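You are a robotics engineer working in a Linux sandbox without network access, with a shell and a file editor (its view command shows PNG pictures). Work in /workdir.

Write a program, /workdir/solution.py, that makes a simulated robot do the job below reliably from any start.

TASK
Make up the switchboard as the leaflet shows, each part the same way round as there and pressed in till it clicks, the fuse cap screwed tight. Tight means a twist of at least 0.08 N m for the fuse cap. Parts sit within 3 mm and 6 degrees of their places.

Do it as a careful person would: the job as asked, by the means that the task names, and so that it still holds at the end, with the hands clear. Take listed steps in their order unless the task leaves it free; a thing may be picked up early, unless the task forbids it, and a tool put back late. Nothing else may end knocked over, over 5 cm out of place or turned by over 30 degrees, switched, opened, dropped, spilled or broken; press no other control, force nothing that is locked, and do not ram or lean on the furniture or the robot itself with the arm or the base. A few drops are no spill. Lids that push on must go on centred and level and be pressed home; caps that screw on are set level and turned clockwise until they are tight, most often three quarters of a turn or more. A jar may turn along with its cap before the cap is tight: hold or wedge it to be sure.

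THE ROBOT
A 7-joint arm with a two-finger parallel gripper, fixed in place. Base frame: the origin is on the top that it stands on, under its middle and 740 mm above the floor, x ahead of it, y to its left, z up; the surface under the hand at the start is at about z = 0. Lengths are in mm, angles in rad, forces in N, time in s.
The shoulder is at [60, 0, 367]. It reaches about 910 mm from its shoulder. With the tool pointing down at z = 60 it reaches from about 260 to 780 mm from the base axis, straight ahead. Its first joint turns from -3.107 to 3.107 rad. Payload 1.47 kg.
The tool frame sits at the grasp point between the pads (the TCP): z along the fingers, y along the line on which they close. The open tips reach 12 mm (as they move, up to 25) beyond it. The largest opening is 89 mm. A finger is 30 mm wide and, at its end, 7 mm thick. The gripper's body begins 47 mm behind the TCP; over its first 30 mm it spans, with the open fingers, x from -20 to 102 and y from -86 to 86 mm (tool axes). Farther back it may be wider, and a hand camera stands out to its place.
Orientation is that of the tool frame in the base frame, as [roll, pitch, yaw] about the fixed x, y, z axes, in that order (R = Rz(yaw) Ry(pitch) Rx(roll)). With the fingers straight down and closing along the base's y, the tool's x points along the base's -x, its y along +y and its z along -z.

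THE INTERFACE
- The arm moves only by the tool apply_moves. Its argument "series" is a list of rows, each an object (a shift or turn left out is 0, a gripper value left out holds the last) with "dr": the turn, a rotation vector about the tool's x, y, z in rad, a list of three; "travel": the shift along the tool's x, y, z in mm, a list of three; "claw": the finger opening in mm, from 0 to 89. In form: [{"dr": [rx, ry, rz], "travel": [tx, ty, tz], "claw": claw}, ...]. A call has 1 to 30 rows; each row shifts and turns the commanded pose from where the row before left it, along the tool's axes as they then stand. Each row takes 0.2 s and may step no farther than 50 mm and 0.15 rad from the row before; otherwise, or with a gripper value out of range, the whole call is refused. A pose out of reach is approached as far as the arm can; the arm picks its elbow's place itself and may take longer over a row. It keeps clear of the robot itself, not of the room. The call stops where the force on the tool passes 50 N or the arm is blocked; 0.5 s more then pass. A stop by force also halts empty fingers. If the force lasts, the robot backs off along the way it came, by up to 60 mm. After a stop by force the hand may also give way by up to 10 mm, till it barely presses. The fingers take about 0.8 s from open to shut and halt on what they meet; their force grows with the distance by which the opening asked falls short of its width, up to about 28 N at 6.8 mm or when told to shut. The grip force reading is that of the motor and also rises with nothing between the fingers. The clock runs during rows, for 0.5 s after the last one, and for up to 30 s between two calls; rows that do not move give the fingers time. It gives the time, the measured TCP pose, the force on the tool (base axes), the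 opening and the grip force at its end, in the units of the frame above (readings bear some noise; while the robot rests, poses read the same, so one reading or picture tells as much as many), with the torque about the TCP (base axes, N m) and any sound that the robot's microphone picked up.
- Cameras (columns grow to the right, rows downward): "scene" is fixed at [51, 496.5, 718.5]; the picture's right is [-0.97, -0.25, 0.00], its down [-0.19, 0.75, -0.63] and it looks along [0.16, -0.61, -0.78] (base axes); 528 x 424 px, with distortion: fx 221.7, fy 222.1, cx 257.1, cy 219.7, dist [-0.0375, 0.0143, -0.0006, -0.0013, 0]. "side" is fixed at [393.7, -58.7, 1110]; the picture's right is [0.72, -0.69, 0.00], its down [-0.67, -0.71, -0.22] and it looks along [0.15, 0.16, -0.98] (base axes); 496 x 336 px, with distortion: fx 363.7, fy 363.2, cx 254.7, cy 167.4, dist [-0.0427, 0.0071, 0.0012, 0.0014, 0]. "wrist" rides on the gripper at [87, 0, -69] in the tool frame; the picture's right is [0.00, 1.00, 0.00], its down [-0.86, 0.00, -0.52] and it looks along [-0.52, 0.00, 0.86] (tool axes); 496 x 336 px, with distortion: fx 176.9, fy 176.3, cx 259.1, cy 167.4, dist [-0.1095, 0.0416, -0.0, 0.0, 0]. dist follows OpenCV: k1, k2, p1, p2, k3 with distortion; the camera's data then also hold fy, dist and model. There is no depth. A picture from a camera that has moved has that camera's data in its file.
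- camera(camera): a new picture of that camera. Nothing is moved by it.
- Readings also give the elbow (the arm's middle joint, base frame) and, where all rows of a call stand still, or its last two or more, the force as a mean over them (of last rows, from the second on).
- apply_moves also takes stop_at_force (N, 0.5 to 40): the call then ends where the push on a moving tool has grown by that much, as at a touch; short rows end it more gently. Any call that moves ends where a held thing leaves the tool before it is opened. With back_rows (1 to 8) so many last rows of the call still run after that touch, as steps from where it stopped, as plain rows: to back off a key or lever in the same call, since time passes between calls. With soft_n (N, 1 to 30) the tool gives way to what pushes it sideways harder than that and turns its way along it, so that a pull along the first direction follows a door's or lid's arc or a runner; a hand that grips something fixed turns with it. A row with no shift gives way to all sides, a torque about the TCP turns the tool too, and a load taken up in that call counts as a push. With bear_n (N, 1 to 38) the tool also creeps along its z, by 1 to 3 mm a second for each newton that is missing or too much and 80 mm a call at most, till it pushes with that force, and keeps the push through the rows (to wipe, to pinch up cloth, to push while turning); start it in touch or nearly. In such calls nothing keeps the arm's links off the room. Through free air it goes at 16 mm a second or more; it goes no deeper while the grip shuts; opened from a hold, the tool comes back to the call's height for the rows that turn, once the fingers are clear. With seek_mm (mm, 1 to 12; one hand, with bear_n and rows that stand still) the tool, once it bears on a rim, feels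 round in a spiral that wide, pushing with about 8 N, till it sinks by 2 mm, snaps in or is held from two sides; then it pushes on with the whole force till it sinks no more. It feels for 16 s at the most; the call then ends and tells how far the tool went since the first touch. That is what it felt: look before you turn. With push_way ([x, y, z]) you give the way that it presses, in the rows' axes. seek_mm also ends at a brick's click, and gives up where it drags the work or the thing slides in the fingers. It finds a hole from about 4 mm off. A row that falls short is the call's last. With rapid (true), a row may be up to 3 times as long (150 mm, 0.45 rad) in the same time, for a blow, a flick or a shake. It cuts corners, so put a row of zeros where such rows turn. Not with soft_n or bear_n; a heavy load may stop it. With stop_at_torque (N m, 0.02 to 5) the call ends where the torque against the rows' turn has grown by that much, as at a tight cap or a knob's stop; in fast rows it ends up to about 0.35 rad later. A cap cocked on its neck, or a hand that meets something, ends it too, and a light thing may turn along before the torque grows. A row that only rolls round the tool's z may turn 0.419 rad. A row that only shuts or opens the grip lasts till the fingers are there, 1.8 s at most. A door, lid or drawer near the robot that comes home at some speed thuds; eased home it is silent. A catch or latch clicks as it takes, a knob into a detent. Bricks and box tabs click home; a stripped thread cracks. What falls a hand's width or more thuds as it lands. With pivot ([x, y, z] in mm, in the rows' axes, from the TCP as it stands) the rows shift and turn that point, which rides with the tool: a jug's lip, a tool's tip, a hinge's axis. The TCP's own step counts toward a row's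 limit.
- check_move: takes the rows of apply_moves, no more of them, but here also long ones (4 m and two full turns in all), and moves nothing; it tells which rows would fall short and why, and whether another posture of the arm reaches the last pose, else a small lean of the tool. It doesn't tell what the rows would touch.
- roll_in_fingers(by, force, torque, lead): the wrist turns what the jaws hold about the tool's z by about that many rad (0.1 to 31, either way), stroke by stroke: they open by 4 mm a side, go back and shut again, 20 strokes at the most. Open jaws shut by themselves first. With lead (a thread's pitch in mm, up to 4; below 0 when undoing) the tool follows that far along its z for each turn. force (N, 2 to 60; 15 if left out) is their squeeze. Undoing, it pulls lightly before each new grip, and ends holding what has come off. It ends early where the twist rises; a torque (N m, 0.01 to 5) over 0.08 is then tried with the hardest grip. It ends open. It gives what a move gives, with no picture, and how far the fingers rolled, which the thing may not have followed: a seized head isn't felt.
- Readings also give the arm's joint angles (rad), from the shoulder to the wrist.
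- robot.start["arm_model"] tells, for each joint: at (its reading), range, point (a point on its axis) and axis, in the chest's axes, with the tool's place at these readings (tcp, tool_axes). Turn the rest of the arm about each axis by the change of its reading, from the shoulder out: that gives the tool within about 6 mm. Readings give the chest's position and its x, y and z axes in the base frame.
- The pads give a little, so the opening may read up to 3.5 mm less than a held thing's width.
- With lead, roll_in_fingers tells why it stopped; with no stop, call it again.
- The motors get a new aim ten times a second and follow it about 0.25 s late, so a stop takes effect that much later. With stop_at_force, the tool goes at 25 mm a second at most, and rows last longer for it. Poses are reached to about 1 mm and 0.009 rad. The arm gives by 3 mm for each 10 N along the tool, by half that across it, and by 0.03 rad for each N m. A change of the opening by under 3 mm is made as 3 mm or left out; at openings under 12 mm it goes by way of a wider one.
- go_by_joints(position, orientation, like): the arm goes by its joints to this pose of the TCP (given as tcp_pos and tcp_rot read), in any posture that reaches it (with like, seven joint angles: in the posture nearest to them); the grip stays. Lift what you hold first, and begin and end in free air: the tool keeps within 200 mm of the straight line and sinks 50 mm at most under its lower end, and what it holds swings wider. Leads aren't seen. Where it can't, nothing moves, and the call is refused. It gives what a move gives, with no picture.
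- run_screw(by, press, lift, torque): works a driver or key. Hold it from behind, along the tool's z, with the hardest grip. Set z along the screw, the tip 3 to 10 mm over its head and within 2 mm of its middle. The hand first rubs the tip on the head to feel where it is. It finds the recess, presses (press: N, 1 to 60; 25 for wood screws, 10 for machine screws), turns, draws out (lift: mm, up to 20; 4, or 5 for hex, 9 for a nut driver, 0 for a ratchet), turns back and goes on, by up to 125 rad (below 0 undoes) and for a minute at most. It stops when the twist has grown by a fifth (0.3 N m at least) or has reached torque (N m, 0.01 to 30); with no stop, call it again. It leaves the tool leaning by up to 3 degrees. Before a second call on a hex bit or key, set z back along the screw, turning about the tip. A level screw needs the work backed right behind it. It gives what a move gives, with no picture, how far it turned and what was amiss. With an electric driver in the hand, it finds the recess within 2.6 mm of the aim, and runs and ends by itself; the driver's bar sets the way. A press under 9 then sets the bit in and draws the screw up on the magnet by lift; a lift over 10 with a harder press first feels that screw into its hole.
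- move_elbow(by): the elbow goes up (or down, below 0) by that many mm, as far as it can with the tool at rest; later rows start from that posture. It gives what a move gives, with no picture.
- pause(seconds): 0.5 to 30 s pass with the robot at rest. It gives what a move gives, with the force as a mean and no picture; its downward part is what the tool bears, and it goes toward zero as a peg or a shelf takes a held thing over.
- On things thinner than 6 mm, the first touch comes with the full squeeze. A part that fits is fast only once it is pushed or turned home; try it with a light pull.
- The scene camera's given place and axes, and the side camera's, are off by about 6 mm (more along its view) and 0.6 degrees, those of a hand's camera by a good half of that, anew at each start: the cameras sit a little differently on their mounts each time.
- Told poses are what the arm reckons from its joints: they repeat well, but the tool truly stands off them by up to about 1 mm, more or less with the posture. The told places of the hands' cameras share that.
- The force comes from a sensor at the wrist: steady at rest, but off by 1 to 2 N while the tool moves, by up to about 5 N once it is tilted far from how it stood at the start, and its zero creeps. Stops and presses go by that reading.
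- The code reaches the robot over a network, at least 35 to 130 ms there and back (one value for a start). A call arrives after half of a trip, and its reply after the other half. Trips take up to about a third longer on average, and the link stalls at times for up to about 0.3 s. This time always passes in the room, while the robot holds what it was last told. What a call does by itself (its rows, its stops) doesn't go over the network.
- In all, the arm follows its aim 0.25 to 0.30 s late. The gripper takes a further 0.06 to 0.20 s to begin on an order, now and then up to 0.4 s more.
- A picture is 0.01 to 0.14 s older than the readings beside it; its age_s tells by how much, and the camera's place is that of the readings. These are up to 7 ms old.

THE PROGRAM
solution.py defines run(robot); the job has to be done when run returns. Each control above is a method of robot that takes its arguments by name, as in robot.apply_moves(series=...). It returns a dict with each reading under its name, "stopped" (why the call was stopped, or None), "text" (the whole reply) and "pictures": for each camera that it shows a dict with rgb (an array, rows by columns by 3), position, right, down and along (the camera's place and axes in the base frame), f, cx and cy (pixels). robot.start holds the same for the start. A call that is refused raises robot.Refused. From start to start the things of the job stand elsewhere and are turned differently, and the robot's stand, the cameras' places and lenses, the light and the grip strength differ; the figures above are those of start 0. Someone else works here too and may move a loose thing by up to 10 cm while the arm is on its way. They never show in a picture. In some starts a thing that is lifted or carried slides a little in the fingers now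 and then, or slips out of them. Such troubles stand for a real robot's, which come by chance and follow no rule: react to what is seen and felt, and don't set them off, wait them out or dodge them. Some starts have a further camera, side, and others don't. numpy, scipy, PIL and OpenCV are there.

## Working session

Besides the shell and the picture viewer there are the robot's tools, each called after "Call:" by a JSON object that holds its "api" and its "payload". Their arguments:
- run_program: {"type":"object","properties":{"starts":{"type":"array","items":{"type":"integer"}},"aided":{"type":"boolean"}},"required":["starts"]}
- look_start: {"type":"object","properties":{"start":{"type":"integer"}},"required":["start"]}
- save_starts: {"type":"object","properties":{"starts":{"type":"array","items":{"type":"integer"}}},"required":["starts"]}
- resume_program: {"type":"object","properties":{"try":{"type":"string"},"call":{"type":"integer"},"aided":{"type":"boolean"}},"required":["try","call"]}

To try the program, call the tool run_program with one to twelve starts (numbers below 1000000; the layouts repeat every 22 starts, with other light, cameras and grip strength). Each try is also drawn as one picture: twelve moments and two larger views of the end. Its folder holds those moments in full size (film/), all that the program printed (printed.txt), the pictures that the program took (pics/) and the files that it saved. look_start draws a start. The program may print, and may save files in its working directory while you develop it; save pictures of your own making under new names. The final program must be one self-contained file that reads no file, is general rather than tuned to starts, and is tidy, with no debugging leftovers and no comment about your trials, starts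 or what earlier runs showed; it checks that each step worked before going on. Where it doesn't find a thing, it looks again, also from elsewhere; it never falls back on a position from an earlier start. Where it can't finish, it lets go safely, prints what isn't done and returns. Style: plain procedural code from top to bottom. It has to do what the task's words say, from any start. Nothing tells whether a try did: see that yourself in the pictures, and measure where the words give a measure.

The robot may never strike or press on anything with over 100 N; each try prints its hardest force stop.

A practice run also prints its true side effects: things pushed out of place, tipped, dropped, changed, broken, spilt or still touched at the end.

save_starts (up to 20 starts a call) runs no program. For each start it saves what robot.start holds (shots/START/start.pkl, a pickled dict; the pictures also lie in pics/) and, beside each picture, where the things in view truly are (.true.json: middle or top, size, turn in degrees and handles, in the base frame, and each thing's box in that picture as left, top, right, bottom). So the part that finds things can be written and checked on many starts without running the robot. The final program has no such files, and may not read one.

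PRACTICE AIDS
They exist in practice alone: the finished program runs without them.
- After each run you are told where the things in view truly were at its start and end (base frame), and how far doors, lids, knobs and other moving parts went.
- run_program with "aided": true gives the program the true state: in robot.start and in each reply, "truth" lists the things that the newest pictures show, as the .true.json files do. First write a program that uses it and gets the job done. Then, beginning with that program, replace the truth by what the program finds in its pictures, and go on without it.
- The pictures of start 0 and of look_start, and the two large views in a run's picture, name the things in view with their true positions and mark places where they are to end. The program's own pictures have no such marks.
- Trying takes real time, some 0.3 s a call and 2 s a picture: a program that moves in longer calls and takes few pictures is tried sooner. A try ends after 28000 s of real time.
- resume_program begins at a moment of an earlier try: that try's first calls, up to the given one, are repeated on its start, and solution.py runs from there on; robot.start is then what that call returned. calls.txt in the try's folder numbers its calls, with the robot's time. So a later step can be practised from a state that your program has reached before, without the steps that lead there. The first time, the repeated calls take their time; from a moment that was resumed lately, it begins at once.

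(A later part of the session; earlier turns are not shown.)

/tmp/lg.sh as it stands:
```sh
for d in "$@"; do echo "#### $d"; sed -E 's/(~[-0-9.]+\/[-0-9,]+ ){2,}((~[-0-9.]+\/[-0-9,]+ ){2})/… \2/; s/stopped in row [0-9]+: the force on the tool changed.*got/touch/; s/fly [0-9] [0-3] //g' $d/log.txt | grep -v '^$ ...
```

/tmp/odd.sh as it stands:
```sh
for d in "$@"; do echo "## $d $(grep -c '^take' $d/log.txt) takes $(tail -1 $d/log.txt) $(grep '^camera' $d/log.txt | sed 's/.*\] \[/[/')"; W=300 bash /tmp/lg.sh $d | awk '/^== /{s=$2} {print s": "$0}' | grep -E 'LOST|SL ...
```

Call:
{"api": "run_program", "payload": {"starts": [45,47,49,50,52,53,54,56,57,58,62,65], "aided": true}}

```text
start 45: the program ran to its end; ended at 1456 s after 981 calls; force stops 1, the hardest at 50 N; side effects: none; picture: runs/025_start45/film.png
truly, at the start (base frame, mm): neutral bar middle [561.0, 60.0, 21.0], turned 94.0 degrees; earth bar middle [665.0, -70.0, 21.0], turned -78.0 degrees; grey grid middle [407.0, 146.0, 26.0], turned -45.0 degrees; indicator lamp middle [310.0, 71.0, 29.0], turned -45.0 degrees; fuse holder middle [618.0, -238.0, 30.0], turned -45.0 degrees; light switch middle [385.0, -4.0, 30.0], turned -45.0 degrees; light switch middle [256.0, 213.0, 18.0], turned -53.0 degrees; light switch middle [655.0, -275.0, 30.0], turned -45.0 degrees; bell push middle [693.0, -313.0, 30.0], turned -45.0 degrees; fan regulator middle [272.0, -1.0, 32.0], turned -45.0 degrees; socket module middle [326.0, -56.0, 28.0], turned -45.0 degrees; socket module middle [640.0, -402.0, 28.0], turned 141.0 degrees; charger module middle [517.0, -329.0, 24.0], turned -83.0 degrees; power switch middle [347.0, 33.0, 30.0], turned -45.0 degrees; power switch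 middle [749.0, -383.0, 30.0], turned 177.0 degrees; gold face plate middle [768.0, -215.0, 28.0], turned -45.0 degrees
truly, at the end (base frame, mm): neutral bar middle [462.0, -89.0, 25.0], turned -45.0 degrees; earth bar middle [533.0, -160.0, 25.0], turned -45.0 degrees; grey grid middle [498.0, -125.0, 59.0], turned -45.0 degrees; indicator lamp middle [464.0, -42.0, 60.0], turned -45.0 degrees; fuse holder middle [480.0, -59.0, 61.0], turned -45.0 degrees; light switch middle [514.0, -92.0, 61.0], turned -45.0 degrees; light switch middle [530.0, -109.0, 61.0], turned -44.0 degrees; light switch middle [497.0, -75.0, 61.0], turned -45.0 degrees; bell push middle [547.0, -125.0, 61.0], turned -44.0 degrees; fan regulator middle [572.0, -150.0, 63.0], turned -45.0 degrees; socket module middle [424.0, -99.0, 59.0], turned -45.0 degrees; socket module middle [474.0, -149.0, 59.0], turned -45.0 degrees; charger module middle [524.0, -199.0, 59.0], turned -45.0 degrees; power switch middle [449.0, -124.0, 62.0], turned -45.0 degrees; power switch middle [499.0, -174.0, 61.0], turned -45.0 degrees; gold face plate middle [498.0, -125.0, 69.0], turned -45.0 degrees
fitted 19

start 47: the program ran to its end; ended at 1566 s after 1059 calls; force stops 0; side effects: none; picture: runs/025_start47/film.png
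truly, at the start (base frame, mm): neutral bar middle [393.0, -289.0, 21.0], turned 83.0 degrees; earth bar middle [412.0, -431.0, 21.0], turned -91.0 degrees; grey grid middle [391.0, -85.0, 26.0], turned -90.0 degrees; indicator lamp middle [282.0, -51.0, 29.0], turned 28.0 degrees; fuse holder middle [269.0, -505.0, 30.0], turned -90.0 degrees; light switch middle [269.0, -175.0, 30.0], turned -90.0 degrees; light switch middle [278.0, 12.0, 30.0], turned 26.0 degrees; light switch middle [269.0, -558.0, 30.0], turned -90.0 degrees; bell push middle [261.0, -648.0, 30.0], turned -31.0 degrees; fan regulator middle [191.0, -93.0, 32.0], turned -90.0 degrees; socket module middle [191.0, -170.0, 28.0], turned -90.0 degrees; socket module middle [101.0, -626.0, 16.0], turned -143.0 degrees; charger module middle [150.0, -386.0, 28.0], turned -99.0 degrees; power switch middle [269.0, -122.0, 30.0], turned -90.0 degrees; power switch middle [257.0, -738.0, 18.0], turned 90.0 degrees; gold face plate middle [391.0, -595.0, 28.0], turned -90.0 degrees
truly, at the end (base frame, mm): cartridge fuse middle [397.0, -258.0, 15.0], turned -113.0 degrees; neutral bar middle [264.0, -290.0, 25.0], turned 90.0 degrees; earth bar middle [265.0, -390.0, 25.0], turned -90.0 degrees; grey grid middle [264.0, -340.0, 59.0], turned -90.0 degrees; indicator lamp middle [298.0, -258.0, 60.0], turned -90.0 degrees; fuse holder middle [298.0, -281.0, 61.0], turned -90.0 degrees; light switch middle [299.0, -328.0, 61.0], turned -89.0 degrees; light switch middle [299.0, -352.0, 62.0], turned -90.0 degrees; light switch middle [299.0, -305.0, 62.0], turned -90.0 degrees; bell push middle [299.0, -375.0, 62.0], turned -90.0 degrees; fan regulator middle [299.0, -411.0, 63.0], turned -90.0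 degrees; socket module middle [230.0, -270.0, 59.0], turned -90.0 degrees; socket module middle [230.0, -340.0, 59.0], turned -90.0 degrees; charger module middle [231.0, -411.0, 59.0], turned -90.0 degrees; power switch middle [230.0, -305.0, 61.0], turned -90.0 degrees; power switch middle [230.0, -376.0, 62.0], turned -90.0 degrees
Stopped: the fuse did not go home. Not fitted: fuse, knob, fuse cap.
fitted 16

start 49: the program ran to its end; ended at 1522 s after 1064 calls; force stops 0; side effects: none; picture: runs/025_start49/film.png
truly, at the start (base frame, mm): neutral bar middle [689.0, -63.0, 21.0], turned -63.0 degrees; earth bar middle [639.0, -82.0, 21.0], turned -45.0 degrees; grey grid middle [407.0, 146.0, 26.0], turned -45.0 degrees; indicator lamp middle [310.0, 71.0, 29.0], turned -45.0 degrees; fuse holder middle [525.0, 23.0, 30.0], turned 130.0 degrees; light switch middle [385.0, -4.0, 30.0], turned -45.0 degrees; light switch middle [228.0, 184.0, 25.0], turned -138.0 degrees; light switch middle [635.0, -272.0, 30.0], turned -6.0 degrees; bell push middle [693.0, -313.0, 30.0], turned -45.0 degrees; fan regulator middle [363.0, -186.0, 26.0], turned -144.0 degrees; socket module middle [326.0, -56.0, 28.0], turned -45.0 degrees; socket module middle [604.0, -354.0, 28.0], turned -126.0 degrees; charger module middle [441.0, -280.0, 16.0], turned 113.0 degrees; power switch middle [347.0, 33.0, 30.0], turned -45.0 degrees; power switch middle [769.0, -376.0, 30.0], turned -154.0 degrees; gold face plate middle [768.0, -215.0, 28.0], turned -45.0 degrees
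truly, at the end (base frame, mm): neutral bar middle [463.0, -89.0, 25.0], turned -45.0 degrees; earth bar middle [533.0, -160.0, 25.0], turned -45.0 degrees; grey grid middle [498.0, -125.0, 59.0], turned -45.0 degrees; indicator lamp middle [464.0, -42.0, 61.0], turned -45.0 degrees; fuse holder middle [480.0, -59.0, 61.0], turned 135.0 degrees; light switch middle [514.0, -92.0, 62.0], turned -45.0 degrees; light switch middle [531.0, -109.0, 61.0], turned -45.0 degrees; light switch middle [497.0, -76.0, 61.0], turned -45.0 degrees; bell push middle [547.0, -126.0, 61.0], turned -44.0 degrees; fan regulator middle [572.0, -151.0, 63.0], turned -45.0 degrees; socket module middle [424.0, -99.0, 59.0], turned -45.0 degrees; socket module middle [474.0, -149.0, 59.0], turned -45.0 degrees; charger module middle [524.0, -199.0, 59.0], turned 135.0 degrees; power switch middle [449.0, -124.0, 61.0], turned -45.0 degrees; power switch middle [499.0, -174.0, 62.0], turned -45.0 degrees; gold face plate middle [498.0, -125.0, 69.0], turned -45.0 degrees
fitted 19

start 50: the program ran to its end; ended at 1356 s after 942 calls; force stops 0; side effects: none; picture: runs/025_start50/film.png
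truly, at the start (base frame, mm): neutral bar middle [547.0, -13.0, 21.0], turned 170.0 degrees; earth bar middle [646.0, -93.0, 21.0], turned 147.0 degrees; grey grid middle [407.0, 146.0, 26.0], turned -45.0 degrees; indicator lamp middle [310.0, 71.0, 29.0], turned -45.0 degrees; fuse holder middle [674.0, -30.0, 30.0], turned 35.0 degrees; light switch middle [385.0, -4.0, 30.0], turned -45.0 degrees; light switch middle [272.0, 108.0, 30.0], turned -45.0 degrees; light switch middle [655.0, -275.0, 30.0], turned -45.0 degrees; bell push middle [693.0, -313.0, 30.0], turned -45.0 degrees; fan regulator middle [382.0, -236.0, 20.0], turned 156.0 degrees; socket module middle [311.0, -25.0, 28.0], turned 129.0 degrees; socket module middle [547.0, -414.0, 16.0], turned 111.0 degrees; charger module middle [505.0, -331.0, 22.0], turned 6.0 degrees; power switch middle [347.0, 33.0, 30.0], turned -45.0 degrees; power switch middle [730.0, -350.0, 30.0], turned -45.0 degrees; gold face plate middle [768.0, -215.0, 28.0], turned -45.0 degrees
truly, at the end (base frame, mm): cartridge fuse middle [532.0, 23.0, 15.0], turned 131.0 degrees; neutral bar middle [463.0, -89.0, 25.0], turned 135.0 degrees; earth bar middle [534.0, -160.0, 25.0], turned 135.0 degrees; grey grid middle [499.0, -125.0, 59.0], turned -45.0 degrees; indicator lamp middle [465.0, -42.0, 61.0], turned -45.0 degrees; fuse holder middle [481.0, -59.0, 61.0], turned 135.0 degrees; light switch middle [515.0, -92.0, 61.0], turned -45.0 degrees; light switch middle [531.0, -109.0, 61.0], turned -45.0 degrees; light switch middle [498.0, -75.0, 61.0], turned -45.0 degrees; bell push middle [548.0, -125.0, 61.0], turned -45.0 degrees; fan regulator middle [573.0, -150.0, 63.0], turned -45.0 degrees; socket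 module middle [475.0, -149.0, 59.0], turned -45.0 degrees; socket module middle [425.0, -99.0, 59.0], turned -45.0 degrees; charger module middle [524.0, -199.0, 59.0], turned -45.0 degrees; power switch middle [450.0, -123.0, 61.0], turned -45.0 degrees; power switch middle [500.0, -173.0, 62.0], turned -46.0 degrees
Stopped: the fuse did not go home. Not fitted: fuse, knob, fuse cap.
fitted 16

start 52: the program ran to its end; ended at 1690 s after 1238 calls; force stops 0; side effects: none; picture: runs/025_start52/film.png
truly, at the start (base frame, mm): neutral bar middle [437.0, 387.0, 21.0], turned 52.0 degrees; earth bar middle [567.0, 322.0, 21.0], turned 2.0 degrees; grey grid middle [235.0, 341.0, 26.0], turned 0.0 degrees; indicator lamp middle [219.0, 219.0, 29.0], turned 0.0 degrees; fuse holder middle [655.0, 219.0, 30.0], turned 0.0 degrees; light switch middle [335.0, 234.0, 30.0], turned 87.0 degrees; light switch middle [166.0, 219.0, 30.0], turned 0.0 degrees; light switch middle [531.0, 367.0, 30.0], turned -128.0 degrees; bell push middle [728.0, 215.0, 30.0], turned 120.0 degrees; fan regulator middle [243.0, 141.0, 32.0], turned 0.0 degrees; socket module middle [332.0, 149.0, 28.0], turned 78.0 degrees; socket module middle [797.0, 74.0, 21.0], turned 165.0 degrees; charger module middle [624.0, 76.0, 16.0], turned 88.0 degrees; power switch middle [272.0, 219.0, 30.0], turned 0.0 degrees; power switch middle [862.0, 240.0, 30.0], turned 91.0 degrees; gold face plate middle [745.0, 341.0, 28.0], turned 0.0 degrees
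truly, at the end (base frame, mm): neutral bar middle [441.0, 214.0, 25.0], turned 0.0 degrees; earth bar middle [541.0, 215.0, 25.0], turned 0.0 degrees; grey grid middle [491.0, 215.0, 59.0], turned 0.0 degrees; indicator lamp middle [409.0, 249.0, 61.0], turned 0.0 degrees; fuse holder middle [432.0, 249.0, 61.0], turned 0.0 degrees; light switch middle [479.0, 249.0, 61.0], turned 0.0 degrees; light switch middle [456.0, 249.0, 62.0], turned 0.0 degrees; light switch middle [503.0, 249.0, 61.0], turned 0.0 degrees; bell push middle [526.0, 249.0, 62.0], turned -1.0 degrees; fan regulator middle [562.0, 248.0, 63.0], turned 0.0 degrees; socket module middle [421.0, 181.0, 59.0], turned 0.0 degrees; socket module middle [491.0, 181.0, 59.0], turned 0.0 degrees; charger module middle [562.0, 180.0, 59.0], turned 0.0 degrees; power switch middle [456.0, 181.0, 61.0], turned 0.0 degrees; power switch middle [526.0, 181.0, 62.0], turned 0.0 degrees; gold face plate middle [491.0, 215.0, 69.0], turned 0.0 degrees
Stopped: the fuse did not go home. Not fitted: fuse, knob, fuse cap.
fitted 16

start 53: the program ran to its end; ended at 1519 s after 973 calls; force stops 0; side effects: none; picture: runs/025_start53/film.png
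truly, at the start (base frame, mm): neutral bar middle [448.0, 90.0, 21.0], turned -22.0 degrees; earth bar middle [614.0, -22.0, 21.0], turned -130.0 degrees; grey grid middle [337.0, 216.0, 26.0], turned -45.0 degrees; indicator lamp middle [239.0, 141.0, 29.0], turned -45.0 degrees; fuse holder middle [547.0, -167.0, 30.0], turned -45.0 degrees; light switch middle [305.0, 56.0, 30.0], turned 170.0 degrees; light switch middle [202.0, 179.0, 30.0], turned -45.0 degrees; light switch middle [585.0, -204.0, 30.0], turned -45.0 degrees; bell push middle [622.0, -242.0, 30.0], turned -45.0 degrees; fan regulator middle [201.0, 69.0, 32.0], turned -45.0 degrees; socket module middle [255.0, 15.0, 28.0], turned -45.0 degrees; socket module middle [552.0, -370.0, 22.0], turned 56.0 degrees; charger module middle [361.0, -231.0, 16.0], turned -177.0 degrees; power switch middle [276.0, 104.0, 30.0], turned -45.0 degrees; power switch middle [714.0, -343.0, 24.0], turned -102.0 degrees; gold face plate middle [697.0, -144.0, 28.0], turned -45.0 degrees
truly, at the end (base frame, mm): cartridge fuse middle [426.0, 43.0, 77.0], turned -165.0 degrees; neutral bar middle [392.0, -19.0, 25.0], turned -45.0 degrees; earth bar middle [463.0, -90.0, 25.0], turned -45.0 degrees; grey grid middle [428.0, -54.0, 59.0], turned -45.0 degrees; indicator lamp middle [394.0, 28.0, 60.0], turned -44.0 degrees; fuse holder middle [410.0, 11.0, 62.0], turned -45.0 degrees; light switch middle [444.0, -22.0, 61.0], turned -44.0 degrees; light switch middle [460.0, -38.0, 61.0], turned -45.0 degrees; light switch middle [427.0, -5.0, 61.0], turned -45.0 degrees; bell push middle [477.0, -55.0, 62.0], turned -45.0 degrees; fan regulator middle [501.0, -80.0, 63.0], turned -45.0 degrees; socket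 module middle [354.0, -28.0, 59.0], turned -45.0 degrees; socket module middle [404.0, -78.0, 59.0], turned -45.0 degrees; charger module middle [453.0, -128.0, 59.0], turned 135.0 degrees; power switch middle [379.0, -53.0, 62.0], turned -45.0 degrees; power switch middle [429.0, -103.0, 61.0], turned -44.0 degrees
Stopped: the fuse did not go home. Not fitted: fuse, knob, fuse cap.
fitted 16

start 54: the program ran to its end; ended at 541 s after 369 calls; force stops 0; side effects: none; picture: runs/025_start54/film.png
truly, at the start (base frame, mm): neutral bar middle [492.0, 55.0, 21.0], turned 146.0 degrees; earth bar middle [581.0, 3.0, 21.0], turned -23.0 degrees; grey grid middle [337.0, 216.0, 26.0], turned -45.0 degrees; indicator lamp middle [239.0, 141.0, 29.0], turned -45.0 degrees; fuse holder middle [547.0, -167.0, 30.0], turned -45.0 degrees; light switch middle [314.0, 66.0, 30.0], turned -45.0 degrees; light switch middle [202.0, 179.0, 30.0], turned -45.0 degrees; light switch middle [600.0, 47.0, 30.0], turned -137.0 degrees; bell push middle [585.0, -225.0, 30.0], turned -153.0 degrees; fan regulator middle [318.0, -136.0, 26.0], turned 142.0 degrees; socket module middle [255.0, 15.0, 28.0], turned -45.0 degrees; socket module middle [653.0, -401.0, 24.0], turned 100.0 degrees; charger module middle [488.0, -211.0, 28.0], turned -116.0 degrees; power switch middle [276.0, 104.0, 30.0], turned -45.0 degrees; power switch middle [663.0, -313.0, 30.0], turned 88.0 degrees; gold face plate middle [697.0, -144.0, 28.0], turned -45.0 degrees
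truly, at the end (base frame, mm): cartridge fuse middle [533.0, 52.0, 28.0], turned -45.0 degrees; neutral bar middle [392.0, -19.0, 25.0], turned 135.0 degrees; earth bar middle [463.0, -89.0, 25.0], turned -45.0 degrees; grey grid middle [427.0, -54.0, 59.0], turned -45.0 degrees; indicator lamp middle [393.0, 28.0, 61.0], turned -45.0 degrees; fuse holder middle [457.0, -18.0, 83.0], turned -53.0 degrees; light switch middle [314.0, 66.0, 30.0], turned -45.0 degrees; light switch middle [202.0, 179.0, 30.0], turned -45.0 degrees; light switch middle [600.0, 47.0, 30.0], turned -137.0 degrees; bell push middle [586.0, -225.0, 30.0], turned -153.0 degrees; fan regulator middle [318.0, -136.0, 26.0], turned 141.0 degrees; socket module middle [255.0, 15.0, 28.0], turned -45.0 degrees; socket module middle [653.0, -401.0, 24.0], turned 100.0 degrees; charger module middle [488.0, -211.0, 28.0], turned -116.0 degrees; power switch middle [277.0, 104.0, 30.0], turned -45.0 degrees; power switch middle [663.0, -313.0, 30.0], turned 88.0 degrees
Stopped: the fuse holder was not found. Not fitted: fuse holder, light switch, light switch, light switch, bell push, fan regulator, socket, socket, charger, power switch, power switch, face plate, fuse, knob, fuse cap.
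fitted 4

start 56: the program ran to its end; ended at 866 s after 632 calls; force stops 0; side effects: none; picture: runs/025_start56/film.png
truly, at the start (base frame, mm): cartridge fuse middle [360.0, -414.0, 28.0], turned 180.0 degrees; neutral bar middle [403.0, -418.0, 21.0], turned 107.0 degrees; earth bar middle [150.0, -260.0, 21.0], turned 67.0 degrees; grey grid middle [615.0, -391.0, 26.0], turned 180.0 degrees; indicator lamp middle [631.0, -269.0, 29.0], turned 180.0 degrees; fuse holder middle [195.0, -269.0, 30.0], turned 180.0 degrees; light switch middle [525.0, -269.0, 30.0], turned 180.0 degrees; light switch middle [684.0, -269.0, 30.0], turned 180.0 degrees; light switch middle [283.0, -434.0, 30.0], turned 107.0 degrees; bell push middle [-18.0, -250.0, 30.0], turned 159.0 degrees; fan regulator middle [607.0, -191.0, 32.0], turned 180.0 degrees; socket module middle [396.0, -120.0, 16.0], turned -120.0 degrees; socket module middle [60.0, -196.0, 28.0], turned -67.0 degrees; charger module middle [296.0, -105.0, 16.0], turned -162.0 degrees; power switch middle [578.0, -269.0, 30.0], turned 180.0 degrees; power switch middle [71.0, -258.0, 30.0], turned -109.0 degrees
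truly, at the end (base frame, mm): neutral bar middle [410.0, -264.0, 25.0], turned 0.0 degrees; earth bar middle [310.0, -264.0, 25.0], turned -180.0 degrees; grey grid middle [360.0, -264.0, 59.0], turned -180.0 degrees; indicator lamp middle [443.0, -299.0, 60.0], turned 180.0 degrees; fuse holder middle [419.0, -298.0, 62.0], turned -180.0 degrees; light switch middle [521.0, -99.0, 18.0], turned -167.0 degrees; light switch middle [394.0, -300.0, 77.0], turned 180.0 degrees; light switch middle [283.0, -434.0, 30.0], turned 107.0 degrees; bell push middle [-18.0, -250.0, 30.0], turned 158.0 degrees; fan regulator middle [607.0, -191.0, 32.0], turned 180.0 degrees; socket module middle [396.0, -120.0, 16.0], turned -120.0 degrees; socket module middle [60.0, -196.0, 28.0], turned -67.0 degrees; charger module middle [296.0, -105.0, 16.0], turned -162.0 degrees; power switch middle [578.0, -269.0, 30.0], turned 180.0 degrees; power switch middle [71.0, -258.0, 30.0], turned -109.0 degrees; gold face plate middle [105.0, -391.0, 28.0], turned 180.0 degrees
Stopped: the light switch did not go home. Not fitted: light switch, light switch, light switch, bell push, fan regulator, socket, socket, charger, power switch, power switch, face plate, fuse, knob, fuse cap.
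fitted 5

start 57: the program ran to its end; ended at 1279 s after 863 calls; force stops 0; side effects: none; picture: runs/025_start57/film.png
truly, at the start (base frame, mm): neutral bar middle [566.0, 60.0, 21.0], turned -39.0 degrees; earth bar middle [605.0, -56.0, 21.0], turned 138.0 degrees; grey grid middle [407.0, 146.0, 26.0], turned -45.0 degrees; indicator lamp middle [310.0, 71.0, 29.0], turned -45.0 degrees; fuse holder middle [674.0, -57.0, 30.0], turned 130.0 degrees; light switch middle [385.0, -4.0, 30.0], turned -45.0 degrees; light switch middle [211.0, 207.0, 11.0], turned -27.0 degrees; light switch middle [655.0, -275.0, 30.0], turned -45.0 degrees; bell push middle [693.0, -313.0, 30.0], turned -45.0 degrees; fan regulator middle [406.0, -194.0, 32.0], turned -47.0 degrees; socket module middle [326.0, -56.0, 28.0], turned -45.0 degrees; socket module middle [563.0, -348.0, 28.0], turned -138.0 degrees; charger module middle [476.0, -312.0, 16.0], turned -142.0 degrees; power switch middle [347.0, 33.0, 30.0], turned -45.0 degrees; power switch middle [730.0, -350.0, 30.0], turned -45.0 degrees; gold face plate middle [768.0, -215.0, 28.0], turned -45.0 degrees
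truly, at the end (base frame, mm): cartridge fuse middle [593.0, -2.0, 22.0], turned 106.0 degrees; neutral bar middle [463.0, -89.0, 25.0], turned -45.0 degrees; earth bar middle [534.0, -160.0, 25.0], turned 135.0 degrees; grey grid middle [499.0, -125.0, 59.0], turned -45.0 degrees; indicator lamp middle [465.0, -42.0, 61.0], turned -45.0 degrees; fuse holder middle [481.0, -59.0, 61.0], turned 135.0 degrees; light switch middle [515.0, -92.0, 61.0], turned -45.0 degrees; light switch middle [532.0, -108.0, 61.0], turned -45.0 degrees; light switch middle [498.0, -75.0, 61.0], turned -45.0 degrees; bell push middle [548.0, -125.0, 62.0], turned -45.0 degrees; fan regulator middle [573.0, -150.0, 63.0], turned -45.0 degrees; socket module middle [425.0, -99.0, 59.0], turned -44.0 degrees; socket module middle [475.0, -149.0, 59.0], turned -45.0 degrees; charger module middle [525.0, -198.0, 59.0], turned 135.0 degrees; power switch middle [450.0, -123.0, 62.0], turned -45.0 degrees; power switch middle [500.0, -173.0, 61.0], turned -45.0 degrees
Stopped: the fuse did not go home. Not fitted: fuse, knob, fuse cap.
fitted 16

start 58: the program ran to its end; ended at 1350 s after 906 calls; force stops 0; side effects: none; picture: runs/025_start58/film.png
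truly, at the start (base frame, mm): neutral bar middle [514.0, 32.0, 21.0], turned 124.0 degrees; earth bar middle [609.0, -74.0, 21.0], turned -45.0 degrees; grey grid middle [407.0, 146.0, 26.0], turned -45.0 degrees; indicator lamp middle [310.0, 71.0, 29.0], turned -45.0 degrees; fuse holder middle [618.0, -238.0, 30.0], turned -45.0 degrees; light switch middle [385.0, -4.0, 30.0], turned -45.0 degrees; light switch middle [272.0, 108.0, 30.0], turned -45.0 degrees; light switch middle [655.0, -275.0, 30.0], turned -45.0 degrees; bell push middle [693.0, -313.0, 30.0], turned -45.0 degrees; fan regulator middle [272.0, -1.0, 32.0], turned -45.0 degrees; socket module middle [326.0, -56.0, 28.0], turned -45.0 degrees; socket module middle [572.0, -357.0, 28.0], turned 14.0 degrees; charger module middle [430.0, -266.0, 16.0], turned 172.0 degrees; power switch middle [347.0, 33.0, 30.0], turned -45.0 degrees; power switch middle [743.0, -371.0, 30.0], turned 90.0 degrees; gold face plate middle [768.0, -215.0, 28.0], turned -45.0 degrees
truly, at the end (base frame, mm): neutral bar middle [463.0, -89.0, 25.0], turned 135.0 degrees; earth bar middle [534.0, -160.0, 25.0], turned -45.0 degrees; grey grid middle [499.0, -125.0, 59.0], turned -45.0 degrees; indicator lamp middle [465.0, -42.0, 60.0], turned -45.0 degrees; fuse holder middle [481.0, -59.0, 62.0], turned 135.0 degrees; light switch middle [515.0, -92.0, 61.0], turned -45.0 degrees; light switch middle [531.0, -109.0, 62.0], turned -45.0 degrees; light switch middle [498.0, -75.0, 62.0], turned -45.0 degrees; bell push middle [548.0, -125.0, 61.0], turned -45.0 degrees; fan regulator middle [573.0, -150.0, 63.0], turned -45.0 degrees; socket module middle [425.0, -99.0, 59.0], turned -45.0 degrees; socket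 module middle [475.0, -149.0, 59.0], turned -45.0 degrees; charger module middle [525.0, -199.0, 59.0], turned 135.0 degrees; power switch middle [450.0, -123.0, 62.0], turned -45.0 degrees; power switch middle [500.0, -173.0, 62.0], turned -45.0 degrees; gold face plate middle [499.0, -125.0, 69.0], turned -45.0 degrees
Stopped: the fuse did not go home. Not fitted: fuse, knob, fuse cap.
fitted 16

start 62: the program ran to its end; ended at 1094 s after 819 calls; force stops 0; side effects: none; picture: runs/025_start62/film.png
truly, at the start (base frame, mm): neutral bar middle [554.0, -41.0, 21.0], turned -51.0 degrees; earth bar middle [598.0, 40.0, 21.0], turned -41.0 degrees; grey grid middle [372.0, 181.0, 26.0], turned -45.0 degrees; indicator lamp middle [274.0, 106.0, 29.0], turned -45.0 degrees; fuse holder middle [558.0, -206.0, 30.0], turned -145.0 degrees; light switch middle [519.0, 89.0, 30.0], turned 33.0 degrees; light switch middle [237.0, 144.0, 30.0], turned -45.0 degrees; light switch middle [620.0, -240.0, 30.0], turned -45.0 degrees; bell push middle [658.0, -277.0, 30.0], turned -45.0 degrees; fan regulator middle [236.0, 34.0, 32.0], turned -45.0 degrees; socket module middle [291.0, -21.0, 28.0], turned -45.0 degrees; socket module middle [524.0, -390.0, 16.0], turned 152.0 degrees; charger module middle [499.0, -310.0, 24.0], turned -90.0 degrees; power switch middle [312.0, 69.0, 30.0], turned -45.0 degrees; power switch middle [716.0, -342.0, 30.0], turned 137.0 degrees; gold face plate middle [733.0, -180.0, 28.0], turned -45.0 degrees
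truly, at the end (base frame, mm): cartridge fuse middle [570.0, 12.0, 40.0], turned -51.0 degrees; neutral bar middle [428.0, -54.0, 25.0], turned -45.0 degrees; earth bar middle [499.0, -125.0, 25.0], turned -45.0 degrees; grey grid middle [463.0, -89.0, 59.0], turned -45.0 degrees; indicator lamp middle [430.0, -7.0, 60.0], turned -45.0 degrees; fuse holder middle [446.0, -24.0, 61.0], turned 135.0 degrees; light switch middle [480.0, -56.0, 61.0], turned -45.0 degrees; light switch middle [496.0, -73.0, 62.0], turned -45.0 degrees; light switch middle [463.0, -40.0, 62.0], turned -45.0 degrees; bell push middle [513.0, -90.0, 62.0], turned -45.0 degrees; fan regulator middle [537.0, -115.0, 63.0], turned -45.0 degrees; socket module middle [439.0, -113.0, 59.0], turned -45.0 degrees; socket module middle [390.0, -63.0, 59.0], turned -45.0 degrees; charger module middle [489.0, -163.0, 59.0], turned -45.0 degrees; power switch middle [415.0, -88.0, 61.0], turned -45.0 degrees; power switch middle [465.0, -138.0, 61.0], turned -45.0 degrees
Stopped: the fuse did not go home. Not fitted: fuse, knob, fuse cap.
fitted 16

start 65: the program ran to its end; ended at 1074 s after 806 calls; force stops 0; side effects: none; picture: runs/025_start65/film.png
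truly, at the start (base frame, mm): neutral bar middle [434.0, 395.0, 21.0], turned -4.0 degrees; earth bar middle [545.0, 428.0, 21.0], turned -101.0 degrees; grey grid middle [235.0, 391.0, 26.0], turned 0.0 degrees; indicator lamp middle [219.0, 269.0, 29.0], turned 0.0 degrees; fuse holder middle [646.0, 257.0, 30.0], turned -25.0 degrees; light switch middle [325.0, 269.0, 30.0], turned 0.0 degrees; light switch middle [166.0, 269.0, 30.0], turned 0.0 degrees; light switch middle [708.0, 269.0, 30.0], turned 0.0 degrees; bell push middle [761.0, 269.0, 30.0], turned 0.0 degrees; fan regulator middle [243.0, 191.0, 32.0], turned 0.0 degrees; socket module middle [320.0, 191.0, 28.0], turned 0.0 degrees; socket module middle [700.0, 121.0, 16.0], turned 94.0 degrees; charger module middle [628.0, 109.0, 16.0], turned -30.0 degrees; power switch middle [272.0, 269.0, 30.0], turned 0.0 degrees; power switch middle [814.0, 269.0, 30.0], turned 0.0 degrees; gold face plate middle [745.0, 391.0, 28.0], turned 0.0 degrees
truly, at the end (base frame, mm): neutral bar middle [440.0, 264.0, 25.0], turned 0.0 degrees; earth bar middle [540.0, 264.0, 25.0], turned 0.0 degrees; grey grid middle [490.0, 264.0, 59.0], turned 0.0 degrees; indicator lamp middle [408.0, 299.0, 60.0], turned 0.0 degrees; fuse holder middle [432.0, 299.0, 61.0], turned 0.0 degrees; light switch middle [479.0, 299.0, 61.0], turned 0.0 degrees; light switch middle [502.0, 299.0, 61.0], turned 0.0 degrees; light switch middle [455.0, 299.0, 61.0], turned -2.0 degrees; bell push middle [526.0, 299.0, 62.0], turned 0.0 degrees; fan regulator middle [561.0, 298.0, 63.0], turned 0.0 degrees; socket module middle [420.0, 231.0, 59.0], turned 0.0 degrees; socket module middle [490.0, 230.0, 59.0], turned 0.0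 degrees; charger module middle [561.0, 230.0, 59.0], turned 0.0 degrees; power switch middle [455.0, 231.0, 61.0], turned 0.0 degrees; power switch middle [525.0, 230.0, 62.0], turned 0.0 degrees; gold face plate middle [490.0, 264.0, 69.0], turned 0.0 degrees
fitted 19
```

```bash
cd /workdir; for s in 45 47 49 50 52 53 57 58 62 65; do echo "## $s"; W=170 bash /tmp/lg.sh runs/025_start$s | awk '/^== 16/,/^== 17/' | awk '/FORCED|LOST/{p=1} p' | grep -v '^missed\|^LOST\|^==' | sed -E 's/(#[0-9]+ )(#[0-9]+ )+/\1…/g; s/true cartridge fuse/T/' | head -12; done
```

```text
## 45
FORCED DROP 0.9175221817121464 [-44.  49. 120.]
#80 …rummage share 0.75 like 0.13 marks 0.20 [-68.  14.  76.] t94
#83 …inspect fuse {'fuse': 1.69}
    moved 0.5 0.4° t94 T e[3.8 3.2] yaw 30 tilt 95 foot 73
take fuse stage 90 cost 7.9 lean 10 open 59
#85 inspect fuse {'fuse': 1.68}
    moved 0.2 0.1° t94 T e[3.8 3.3] yaw 30 tilt 95 foot 73
grasp True [ 0.3 -0.  -0.6] 32.1 of 31.8
#86 grip 0.50 0.81 SLID [ 6.  -0.3 -1.9] [-0. -8.  0.] set down [-0.1  0.2 -1. ] touch
#87 inspect fuse {}
#88 …rummage share 0.89 like 3.29 marks 0.20 [-103.  132.   15.] t89
#91 …inspect fuse {'fuse': 1.86}
## 47
FORCED DROP 0.9763424586314928 [-54.  40. 109.]
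#104 …rummage share 0.89 like 2.85 marks 0.20 [-86. 110.  15.] t91
#107 …inspect fuse {'fuse': 1.86}
    moved 0.4 0.2° t90 T e[-0.5 -0.4] yaw 165 tilt 90 foot 11
take fuse stage 90 cost 6.4 lean 0 open 37
#109 inspect fuse {'fuse': 1.84}
    moved 0.3 0.5° t90 T e[-0.4 -0.3] yaw 173 tilt 90 foot 11
grasp True [ 0.2 -1.1  1.8] 0.0 of 31.8
#110 …inspect fuse {'fuse': 1.77}
    moved 0.6 0.7° t90 T e[ 4.4 -4.1] yaw 170 tilt 90 foot 11
take fuse stage 90 cost 6.3 lean 0 open 41
#112 inspect fuse {'fuse': 1.77}
## 49
FORCED DROP 0.045653603346333435 [  2. 150.  78.]
#89 …rummage share 0.93 like 3.07 marks 0.20 [-30. 170.  15.] t92
#92 …inspect fuse {'fuse': 1.83}
    moved 0.6 0.7° t93 T e[-0.3  0.9] yaw -157 tilt 90 foot 11
take fuse stage 90 cost 6.6 lean 3 open 59
#94 inspect fuse {'fuse': 1.85}
    moved 0.4 1.2° t91 T e[-0.1  0.9] yaw -165 tilt 90 foot 11
grasp True [ 0.3 -0.   1.3] 0.0 of 31.8
#95 …inspect fuse {'fuse': 1.81}
    moved 0.6 1.0° t91 T e[3.9 4.7] yaw -167 tilt 90 foot 11
take fuse stage 90 cost 6.2 lean 9 open 59
#97 inspect fuse {'fuse': 1.82}
## 50
FORCED DROP 0.7270489840861507 [-15.  83. 154.]
[heard: thud] LOST fuse 0.0 [-15.  84. 154.]
#79 …rummage share 0.91 like 3.37 marks 0.20 [-15. 113.  14.] t87
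#82 …inspect fuse {'fuse': 1.88}
    moved 0.7 0.2° t87 T e[-0.9 -0.6] yaw 13 tilt 90 foot 11
take fuse stage 90 cost 8.4 lean 0 open 34
#84 inspect fuse {'fuse': 1.88}
    moved 1.0 0.3° t87 T e[-0.7 -0.7] yaw 13 tilt 90 foot 11
grasp True [0.8 0.4 1.7] 0.0 of 6.0
#85 …inspect fuse {'fuse': 1.84}
    moved 1.8 5.1° t87 T e[-1.  -0.2] yaw 18 tilt 90 foot 11
take fuse stage 89 cost 8.0 lean 0 open 34
## 52
FORCED DROP 0.272991688734544 [ 13. 139. 143.]
[heard: thud] LOST fuse 0.0 [ 13. 139. 143.]
#108 …rummage share 0.91 like 3.10 marks 0.20 [-11. 123.  15.] t93
#111 …inspect fuse {'fuse': 1.86}
    moved 0.6 0.9° t92 T e[0.3 0.6] yaw 6 tilt 90 foot 11
take fuse stage 90 cost 7.6 lean 2 open 41
#113 inspect fuse {'fuse': 1.85}
    moved 0.5 1.4° t91 T e[0.5 0.6] yaw 3 tilt 90 foot 11
grasp True [ 0.3 -0.  -0.6] 32.5 of 31.8
#114 grip 0.32 0.48  [-4.7  0.3  1.2] [-0.  5. -0.] set down [-0.7 -0.2 -0.3] touch
#115 inspect fuse {'fuse': 1.7}
    moved 2.2 3.8° t90 T e[1.7 0.4] yaw -7 tilt 90 foot 11
## 53
FORCED DROP 0.9077707023860955 [-43.  53. 119.]
#99 …rummage share 0.74 like 0.05 marks 0.20 [-69.  67.  79.] t93
thumb -5.4 thumb lift -5.4
hunt fuse
#102 …rummage share 0.87 like 0.68 marks 0.20 [-33. -85.  29.] t121
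#111 …inspect fuse {'fuse': 1.75}
    moved 0.6 0.4° t121
NO PLAN fuse
#113 …inspect fuse {'fuse': 1.77}
    moved 0.1 0.3° t121
NO PLAN fuse
#117 …inspect fuse {'fuse': 1.76}
## 57
FORCED DROP 0.0744501327941797 [  5. 148.  86.]
#82 …rummage share 0.83 like 1.69 marks 0.20 [-14. 152.  17.] t118
#85 …inspect fuse {'fuse': 1.81}
    moved 0.2 0.3° t117 T e[ 4.9 -2.3] yaw -40 tilt 120 foot 11
NO PLAN fuse
#87 …inspect fuse {'fuse': 1.8}
    moved 0.2 0.2° t117 T e[ 4.9 -2.4] yaw -40 tilt 120 foot 11
NO PLAN fuse
#91 …inspect fuse {'fuse': 1.8}
    moved 0.1 0.2° t117 T e[ 4.9 -2.4] yaw -40 tilt 120 foot 11
NO PLAN fuse
#95 …inspect fuse {'fuse': 1.8}
## 58
FORCED DROP 0.8867114603128732 [-38.  56. 127.]
[heard: thud] LOST fuse 0.0 [-38.  56. 126.]
#84 …rummage share 0.00 like 0.00 marks 0.20 [-114.    5.   27.] t76
thumb -5.6 thumb lift -5.6
hunt fuse
#87 …rummage share 0.90 like 0.06 marks 0.20 [-27. -85.  30.] t52
#96 …inspect fuse {'fuse': 1.82}
    moved 0.3 1.1° t53
NO PLAN fuse
#98 …inspect fuse {'fuse': 1.85}
    moved 0.1 0.2° t53
NO PLAN fuse
## 62
FORCED DROP 0.08976333932438617 [  5. 147.  91.]
#99 …rummage share 0.00 like 0.00 marks 0.20 [ 18. 238.   4.] t89
hunt fuse
#102 …rummage share 0.49 like 0.26 marks 0.20 [-56.  24.  77.] t126
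rummage share 0.84 like 0.30 marks 0.20 [206. 228.   3.] t106
#111 …inspect fuse {}
#113 …rummage share 0.92 like 2.23 marks 0.20 [215. 289.   5.] t76
NO PLAN fuse
#116 NO PLAN fuse
#117 NO PLAN fuse
#118 NO PLAN fuse
#119 NO PLAN fuse
## 65
FORCED DROP 0.6502575764929884 [ -7.  97. 171.]
[heard: thud] LOST fuse 0.0 [ -7.  97. 171.]
#75 …rummage share 0.78 like 0.42 marks 0.20 [-15.  86.  22.] t45
#78 …inspect fuse {'fuse': 1.63}
    moved 0.4 0.2° t45 T e[ -1.  -10.1] yaw 46 tilt 0 foot 12
take fuse stage 0 cost 2.3 lean 27 open 34
#80 inspect fuse {'fuse': 1.49}
    moved 1.3 0.8° t44 T e[  0.4 -10.3] yaw 46 tilt 0 foot 12
grasp True [-0.8 -0.4  0.5] 6.5 of 6.0
#81 grip 0.47 0.51  [ 0.9  0.2 -1.4] [ 0.  1. -0.] set down [-1.  -0.4 -7.7] None
#82 inspect fuse {}
#83 …rummage share 0.86 like 3.22 marks 0.20 [  32. -174.    4.] t87
```

```bash
cd /workdir; for d in runs/025_*; do echo "## $d $(grep -o 'DROPS.*' $d/log.txt | sed 's/np.int64//g; s/np.float64//g; s/\(\.[0-9][0-9]\)[0-9]*/\1/g')"; C=170 bash /tmp/odd.sh $d | grep -v '^16:' | sed -E 's/(#[0-9]+ )(#[0-9]+ )+/\1…/g' | head -9; done
```

```text
## runs/025_start45 DROPS {(9): None, 16: (0.91), -1: 0}
## runs/025_start45 35 takes END t=1456 real 2718 [0.95 0.94 0.95] 19
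13: #64 grip 0.41 0.61 SLID [-0.9  1.8  1. ] [0. 1. 1.] board 0.93 [2.3 0.3] 0.19 floor 7.0 probe 24.0 True seek 12.9 [-2.5  0.1] … ~0.7/-0,1,4 ~-0.2/-2,1,5 no click
   width grasp True [ 0.4 -0.   0.8] 0.0 of 31.8
   width grasp True [ 0.8 -0.1  1.4] 0.0 of 6.0
   width grasp True [-0.4  0.5  0.7] 0.0 of 31.8
   width grasp True [-0.9  1.1  0.8] 0.0 of 31.8
## runs/025_start47 DROPS {(3): None, 16: (0.97), -1: 0}
## runs/025_start47 43 takes END t=1566 real 2838 [0.99 1.03 1.06] 19
10: [stop: the held thing left the tool; the commanded pose is now the measured one] [heard: thud] LOST socket 16.4 [243. -74. 210.]
11: #74 grip 0.10 0.73 SLID [-1.7 -3.5  1.3] [ 2.  0. 10.] set down [-0.1 -0.1  3.3] touch
   width grasp True [ 0.2 -1.1  1.8] 0.0 of 31.8
   width grasp True [ 0.4 -0.3  1.5] 0.0 of 31.8
   width grasp True [0.2 0.4 0.6] 0.0 of 31.8
   width grasp True [ 1.6 -0.1  1.9] 0.0 of 31.8
   width grasp True [-0.4 -1.3  1.3] 0.0 of 31.8
   width grasp True [0.3 0.1 1.1] 0.0 of 31.8
## runs/025_start49 DROPS {(7): 2, 16: (0.04), -1: 0}
## runs/025_start49 39 takes END t=1522 real 2708 [1.03 0.99 0.96] 19
7:     moved 4.6 17.6° t20 true light switch e[1.1 0.3] yaw 0 tilt 21 foot -2
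7: LOST light switch 0.0 [12. 34. 97.]
18:     moved 5.4 1.2° t0
   width grasp True [ 0.3 -0.   1.3] 0.0 of 31.8
   width grasp True [ 2.4 -0.7  2. ] 0.0 of 31.8
   width grasp True [0.9 0.7 1. ] 0.0 of 31.8
   width grasp True [ 1.  -0.1  0.2] 0.0 of 6.0
   width grasp True [0.7 1.  1.7] 0.0 of 6.0
## runs/025_start50 DROPS {(9): 0.76, 16: (0.72), -1: 0}
## runs/025_start50 37 takes END t=1356 real 2445 [1.19 1.18 1.23] 19
9: LOST fan regulator 0.0 [ 89.  -4. 135.]
   width grasp True [0.8 0.4 1.7] 0.0 of 6.0
   width grasp True [-0.2  0.6  1. ] 0.0 of 6.0
   width grasp True [ 0.4 -0.1  1.3] 0.0 of 6.0
   width grasp True [ 0.2 -0.5  0. ] 0.0 of 6.0
   width grasp True [0.6 0.3 2.6] 0.0 of 6.0
   width grasp True [0.8 0.2 0.7] 0.0 of 6.0
   width grasp True [-0.1  0.2  0.4] 0.0 of 6.0
## runs/025_start52 DROPS {(6): 0.94, 16: (0.27), -1: 0}
## runs/025_start52 43 takes END t=1690 real 2989 [1.05 1.02 1.06] 19
0: #18 grip 0.42 0.73 SLID [ 0.   1.5 -1.5] [ 0. -0.  0.] board 1.00 [-0.1 -0.1] -0.02 floor -1.5 probe 2.6 True … ~3.7/-6,-2,18 ~3.2/-7,-3,23 click
6: #42 inspect light switch {}
6: LOST light switch 0.0 [  3.  46. 103.]
14: thumb lift 1.5
15: #105 grip 0.79 0.79 SLID [-0.5  0.7  5.4] [ 0. -4.  0.] floor 10.0 probe 10.3 False thumb 1.9 … ~4.5/-6,-3,20 ~3.3/-6,-4,21 click
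   width grasp True [1.1 0.2 3.4] 0.0 of 31.8
   width grasp True [1.1 0.3 3.5] 0.0 of 31.8
## runs/025_start53 DROPS {(6): None, 16: (0.90), -1: 0}
## runs/025_start53 23 takes END t=1519 real 2914 [1.06 1.03 1.03] 19
0: #12 inspect neutral bar {}
## runs/025_start54 DROPS {(4): 0.83, 16: (0.47), -1: 0}
## runs/025_start54 6 takes END t=541 real 1063 [0.99 0.98 1.  ] 19
4:     moved 14.4 27.8° t0 true fuse holder e[0.4 0.3] yaw -0 tilt 0 foot 12
4: LOST fuse holder 0.0 [ -6.  54. 121.]
4: closer [  17. -118.   12.]
4: #37 …closer [ -57. -128.    8.]
4: #39 …closer [  15. -144.    8.]
4: #41 …hunt fuse holder
4: closer [132. -34.  21.]
4: #52 …closer [ -18. -172.    7.]
## runs/025_start56 DROPS {(5): 2, 16: (0.96), -1: 0}
## runs/025_start56 25 takes END t=866 real 1548 [1.04 0.99 0.94] 19
1: #16 grip 0.21 0.60 SLID [ 0.9  1.3 -1. ] [0. 2. 0.] board 0.98 [-0.2  1.2] -0.12 floor -1.5 probe 3.4 True … ~3.5/-4,4,20 ~2.5/-4,3,20 click
2: #21 grip 0.87 0.87 SLID [-1.1  1.2  2.8] [-0. -4.  0.] floor -1.5 probe 5.8 True seek 2.0 [ 1.5 -1.1] thumb 1.4 … ~4.1/-4,3,20 ~3.0/-5,4,21 click
5: LOST light switch 0.0 [-37.  35.  97.]
## runs/025_start57 DROPS {(10): 0.98, 16: (0.07), -1: 0}
## runs/025_start57 20 takes END t=1279 real 2420 [0.89 0.87 0.89] 19
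10: LOST socket 0.0 [-69. -32.  92.]
## runs/025_start58 DROPS {(4): 0.82, 16: (0.88), -1: 0}
## runs/025_start58 21 takes END t=1350 real 2547 [1.06 1.01 1.  ] 19
4: LOST fuse holder 0.0 [  3.  51. 130.]
6: #42 grip 0.00 0.60 SLID [-1.1  0.1  4.8] [ 0.  1. -0.] board 0.80 [ 0.6 -0.1] 0.01 floor -1.5 probe 20.2 True seek 13.3 [-2.3  0.3] … ~2.4/-2,1,10 ~1.0/-2,1,11 click
15: #81 grip 0.76 0.76 SLID [-1.   0.4  6. ] [-0. -4.  0.] floor 7.5 probe 8.3 True thumb 0.9 … ~3.3/-7,1,21 ~2.4/-7,2,23 click
## runs/025_start62 DROPS {(8): 0.97, 16: (0.08), -1: 0}
## runs/025_start62 24 takes END t=1094 real 2248 [0.99 0.95 0.92] 19
8: LOST bell push 0.0 [46. 36. 96.]
## runs/025_start65 DROPS {(3): None, 16: (0.65), -1: 0}
## runs/025_start65 26 takes END t=1074 real 2240 [1.02 0.97 0.98] 19
18:     moved 17.9 180.0° t0
```

```bash
cd /workdir; W=250 bash /tmp/lg.sh runs/025_start56 | awk '/^== 5/,0' | sed -E 's/(#[0-9]+ )(#[0-9]+ )+/\1…/g' | head -24; grep -h 'stop:' runs/025_start45/log.txt | cut -c1-250; W=250 bash /tmp/lg.sh runs/025_start45 | awk '/^== 13/,/^== 14/'; W=250 bash /tmp/lg.sh runs/025_start65 | awk '/^== 18/,0'; grep -h rolled runs/025*/log.txt | grep -o 'rolled.*'
```

```text
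== 5 light switch t=253.3 real 602
take light switch fit cost -0.0 lean 0 open 62
#29 inspect light switch {'light switch': 1.74, 'bell push': 1.71, 'power switch': 1.7}
    moved 0.9 0.1° t0 true light switch e[1.4 1.8] yaw 0 tilt 0 foot 12
grasp True [-0.4  0.9 -0.4] 44.8 of 45.0
FORCED DROP 2 [-37.  34.  72.]
LOST light switch 0.0 [-37.  35.  97.]
missed light switch
#30 …rummage share 0.83 like 0.09 marks 0.81 [-34.  36.  75.] t8
#33 …inspect light switch {'light switch': 1.64, 'bell push': 1.44, 'power switch': 1.51}
    moved 0.3 0.3° t0 true light switch e[1.2 0.9] yaw 0 tilt 0 foot 12
take light switch stage 0 cost 0.3 lean 0 open 40
#35 inspect light switch {'light switch': 1.56}
    moved 0.3 0.3° t0 true light switch e[1.4 0.9] yaw -0 tilt 0 foot 12
grasp True [-0.  -0.1  0.6] 22.9 of 23.0
#36 grip 0.06 0.09  [-1.2  0.  -0.5] [-0. -2.  2.] set down [ 0.4 -0.1  0.8] touch
#37 inspect light switch {'light switch': 1.34}
    moved 1.2 0.1° t0 true light switch e[1.2 0.2] yaw 0 tilt 0 foot 0
#38 …inspect light switch {'light switch': 1.72, 'bell push': 1.69, 'power switch': 1.68}
    moved 0.8 0.4° t0 true light switch e[0.6 0.6] yaw -0 tilt 0 foot 0
take light switch stage 0 cost 0.3 lean 0 open 40
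#40 inspect light switch {'light switch': 1.62, 'bell push': 1.33}
    moved 0.2 0.0° t0 true light switch e[0.7 0.6] yaw -0 tilt 0 foot 0
grasp True [-0.2 -0.   1.2] 22.9 of 23.0
[stop: stopped in row 2: the force on the tool passed its limit at 50 N (the readings are from after the stop); the c] grasp True [ 1.6 -0.5  2.8] 0.0 of 6.0
[stop: stopped in row 2: the held thing left the tool; the commanded pose is now the measured one] grasp True [ 0.3 -0.2  0.8] 0.0 of 31.8
[stop: the twist at the wrist rose to the torque asked for] rolled 12.357 [479.9 -58.6 105.1]
== 13 power switch t=637.3 real 1429
take power switch fit cost 2.0 lean 0 open 62
#63 inspect power switch {'power switch': 1.62}
    moved 0.4 0.7° t0 true power switch e[-0.5  0.3] yaw -1 tilt 0 foot 12
grasp True [-0.6 -1.3 -0.2] 44.8 of 45.0
#64 grip 0.41 0.61 SLID [-0.9  1.8  1. ] [0. 1. 1.] board 0.93 [2.3 0.3] 0.19 floor 7.0 probe 24.0 True seek 12.9 [-2.5  0.1] … ~0.7/-0,1,4 ~-0.2/-2,1,5 no click
thumb 7.8 … ~5.0/-3,0,10 ~3.2/-2,0,10 click
thumb lift 0.2
#65      true power switch e[ 1.  -0.5] yaw 0 tilt 1 foot 43
== 14 power switch t=687.2 real 1539
== 18 fuse cap t=960.8 real 2012
#102 #103 inspect fuse cap {'fuse cap': 1.65}
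    moved 17.9 180.0° t0
take fuse cap stage 0 cost 1.4 lean 9 open 46
#104 inspect fuse cap {'fuse cap': 1.65}
    moved 0.0 3.6° t0
grasp True [-0.6 -0.  -0. ] 18.8 of 18.8
#105 grip 0.66 0.75  [-3.6  0.   4. ] [-0.  4.  0.] set down [ 0.3  0.3 -0.2] touch
#106 inspect fuse cap {'fuse cap': 1.71}
    moved 0.4 1.6° t0
take fuse cap fit cost -0.2 lean 0 open 46
#107 inspect fuse cap {'fuse cap': 1.74}
    moved 0.6 0.8° t0
grasp True [-0.2  0.2 -0.7] 18.8 of 18.8
#108 grip 0.66 0.73  [-3.1 -0.1  3.3] [0. 3. 0.] board 0.62 [1.6 0.5] -0.19 floor -0.5 probe 2.7 True rolled 12.008 [432.2 299.3 104.6]
[stop: the twist at the wrist rose to the torque asked for] rolled 12.375 [432.1 298.9 104.5]
#109      true fuse holder e[ 1.1 -0.3] yaw -0 tilt 1 foot 43
END t=1074 real 2240
rolled 12.008 [479.9 -58.7 105.2]
rolled 12.357 [479.9 -58.6 105.1]
rolled 12.008 [480.1 -59.5 107.1]
rolled 12.375 [480.3 -59.3 106.3]
rolled 12.008 [432.2 299.3 104.6]
rolled 12.375 [432.1 298.9 104.5]
```

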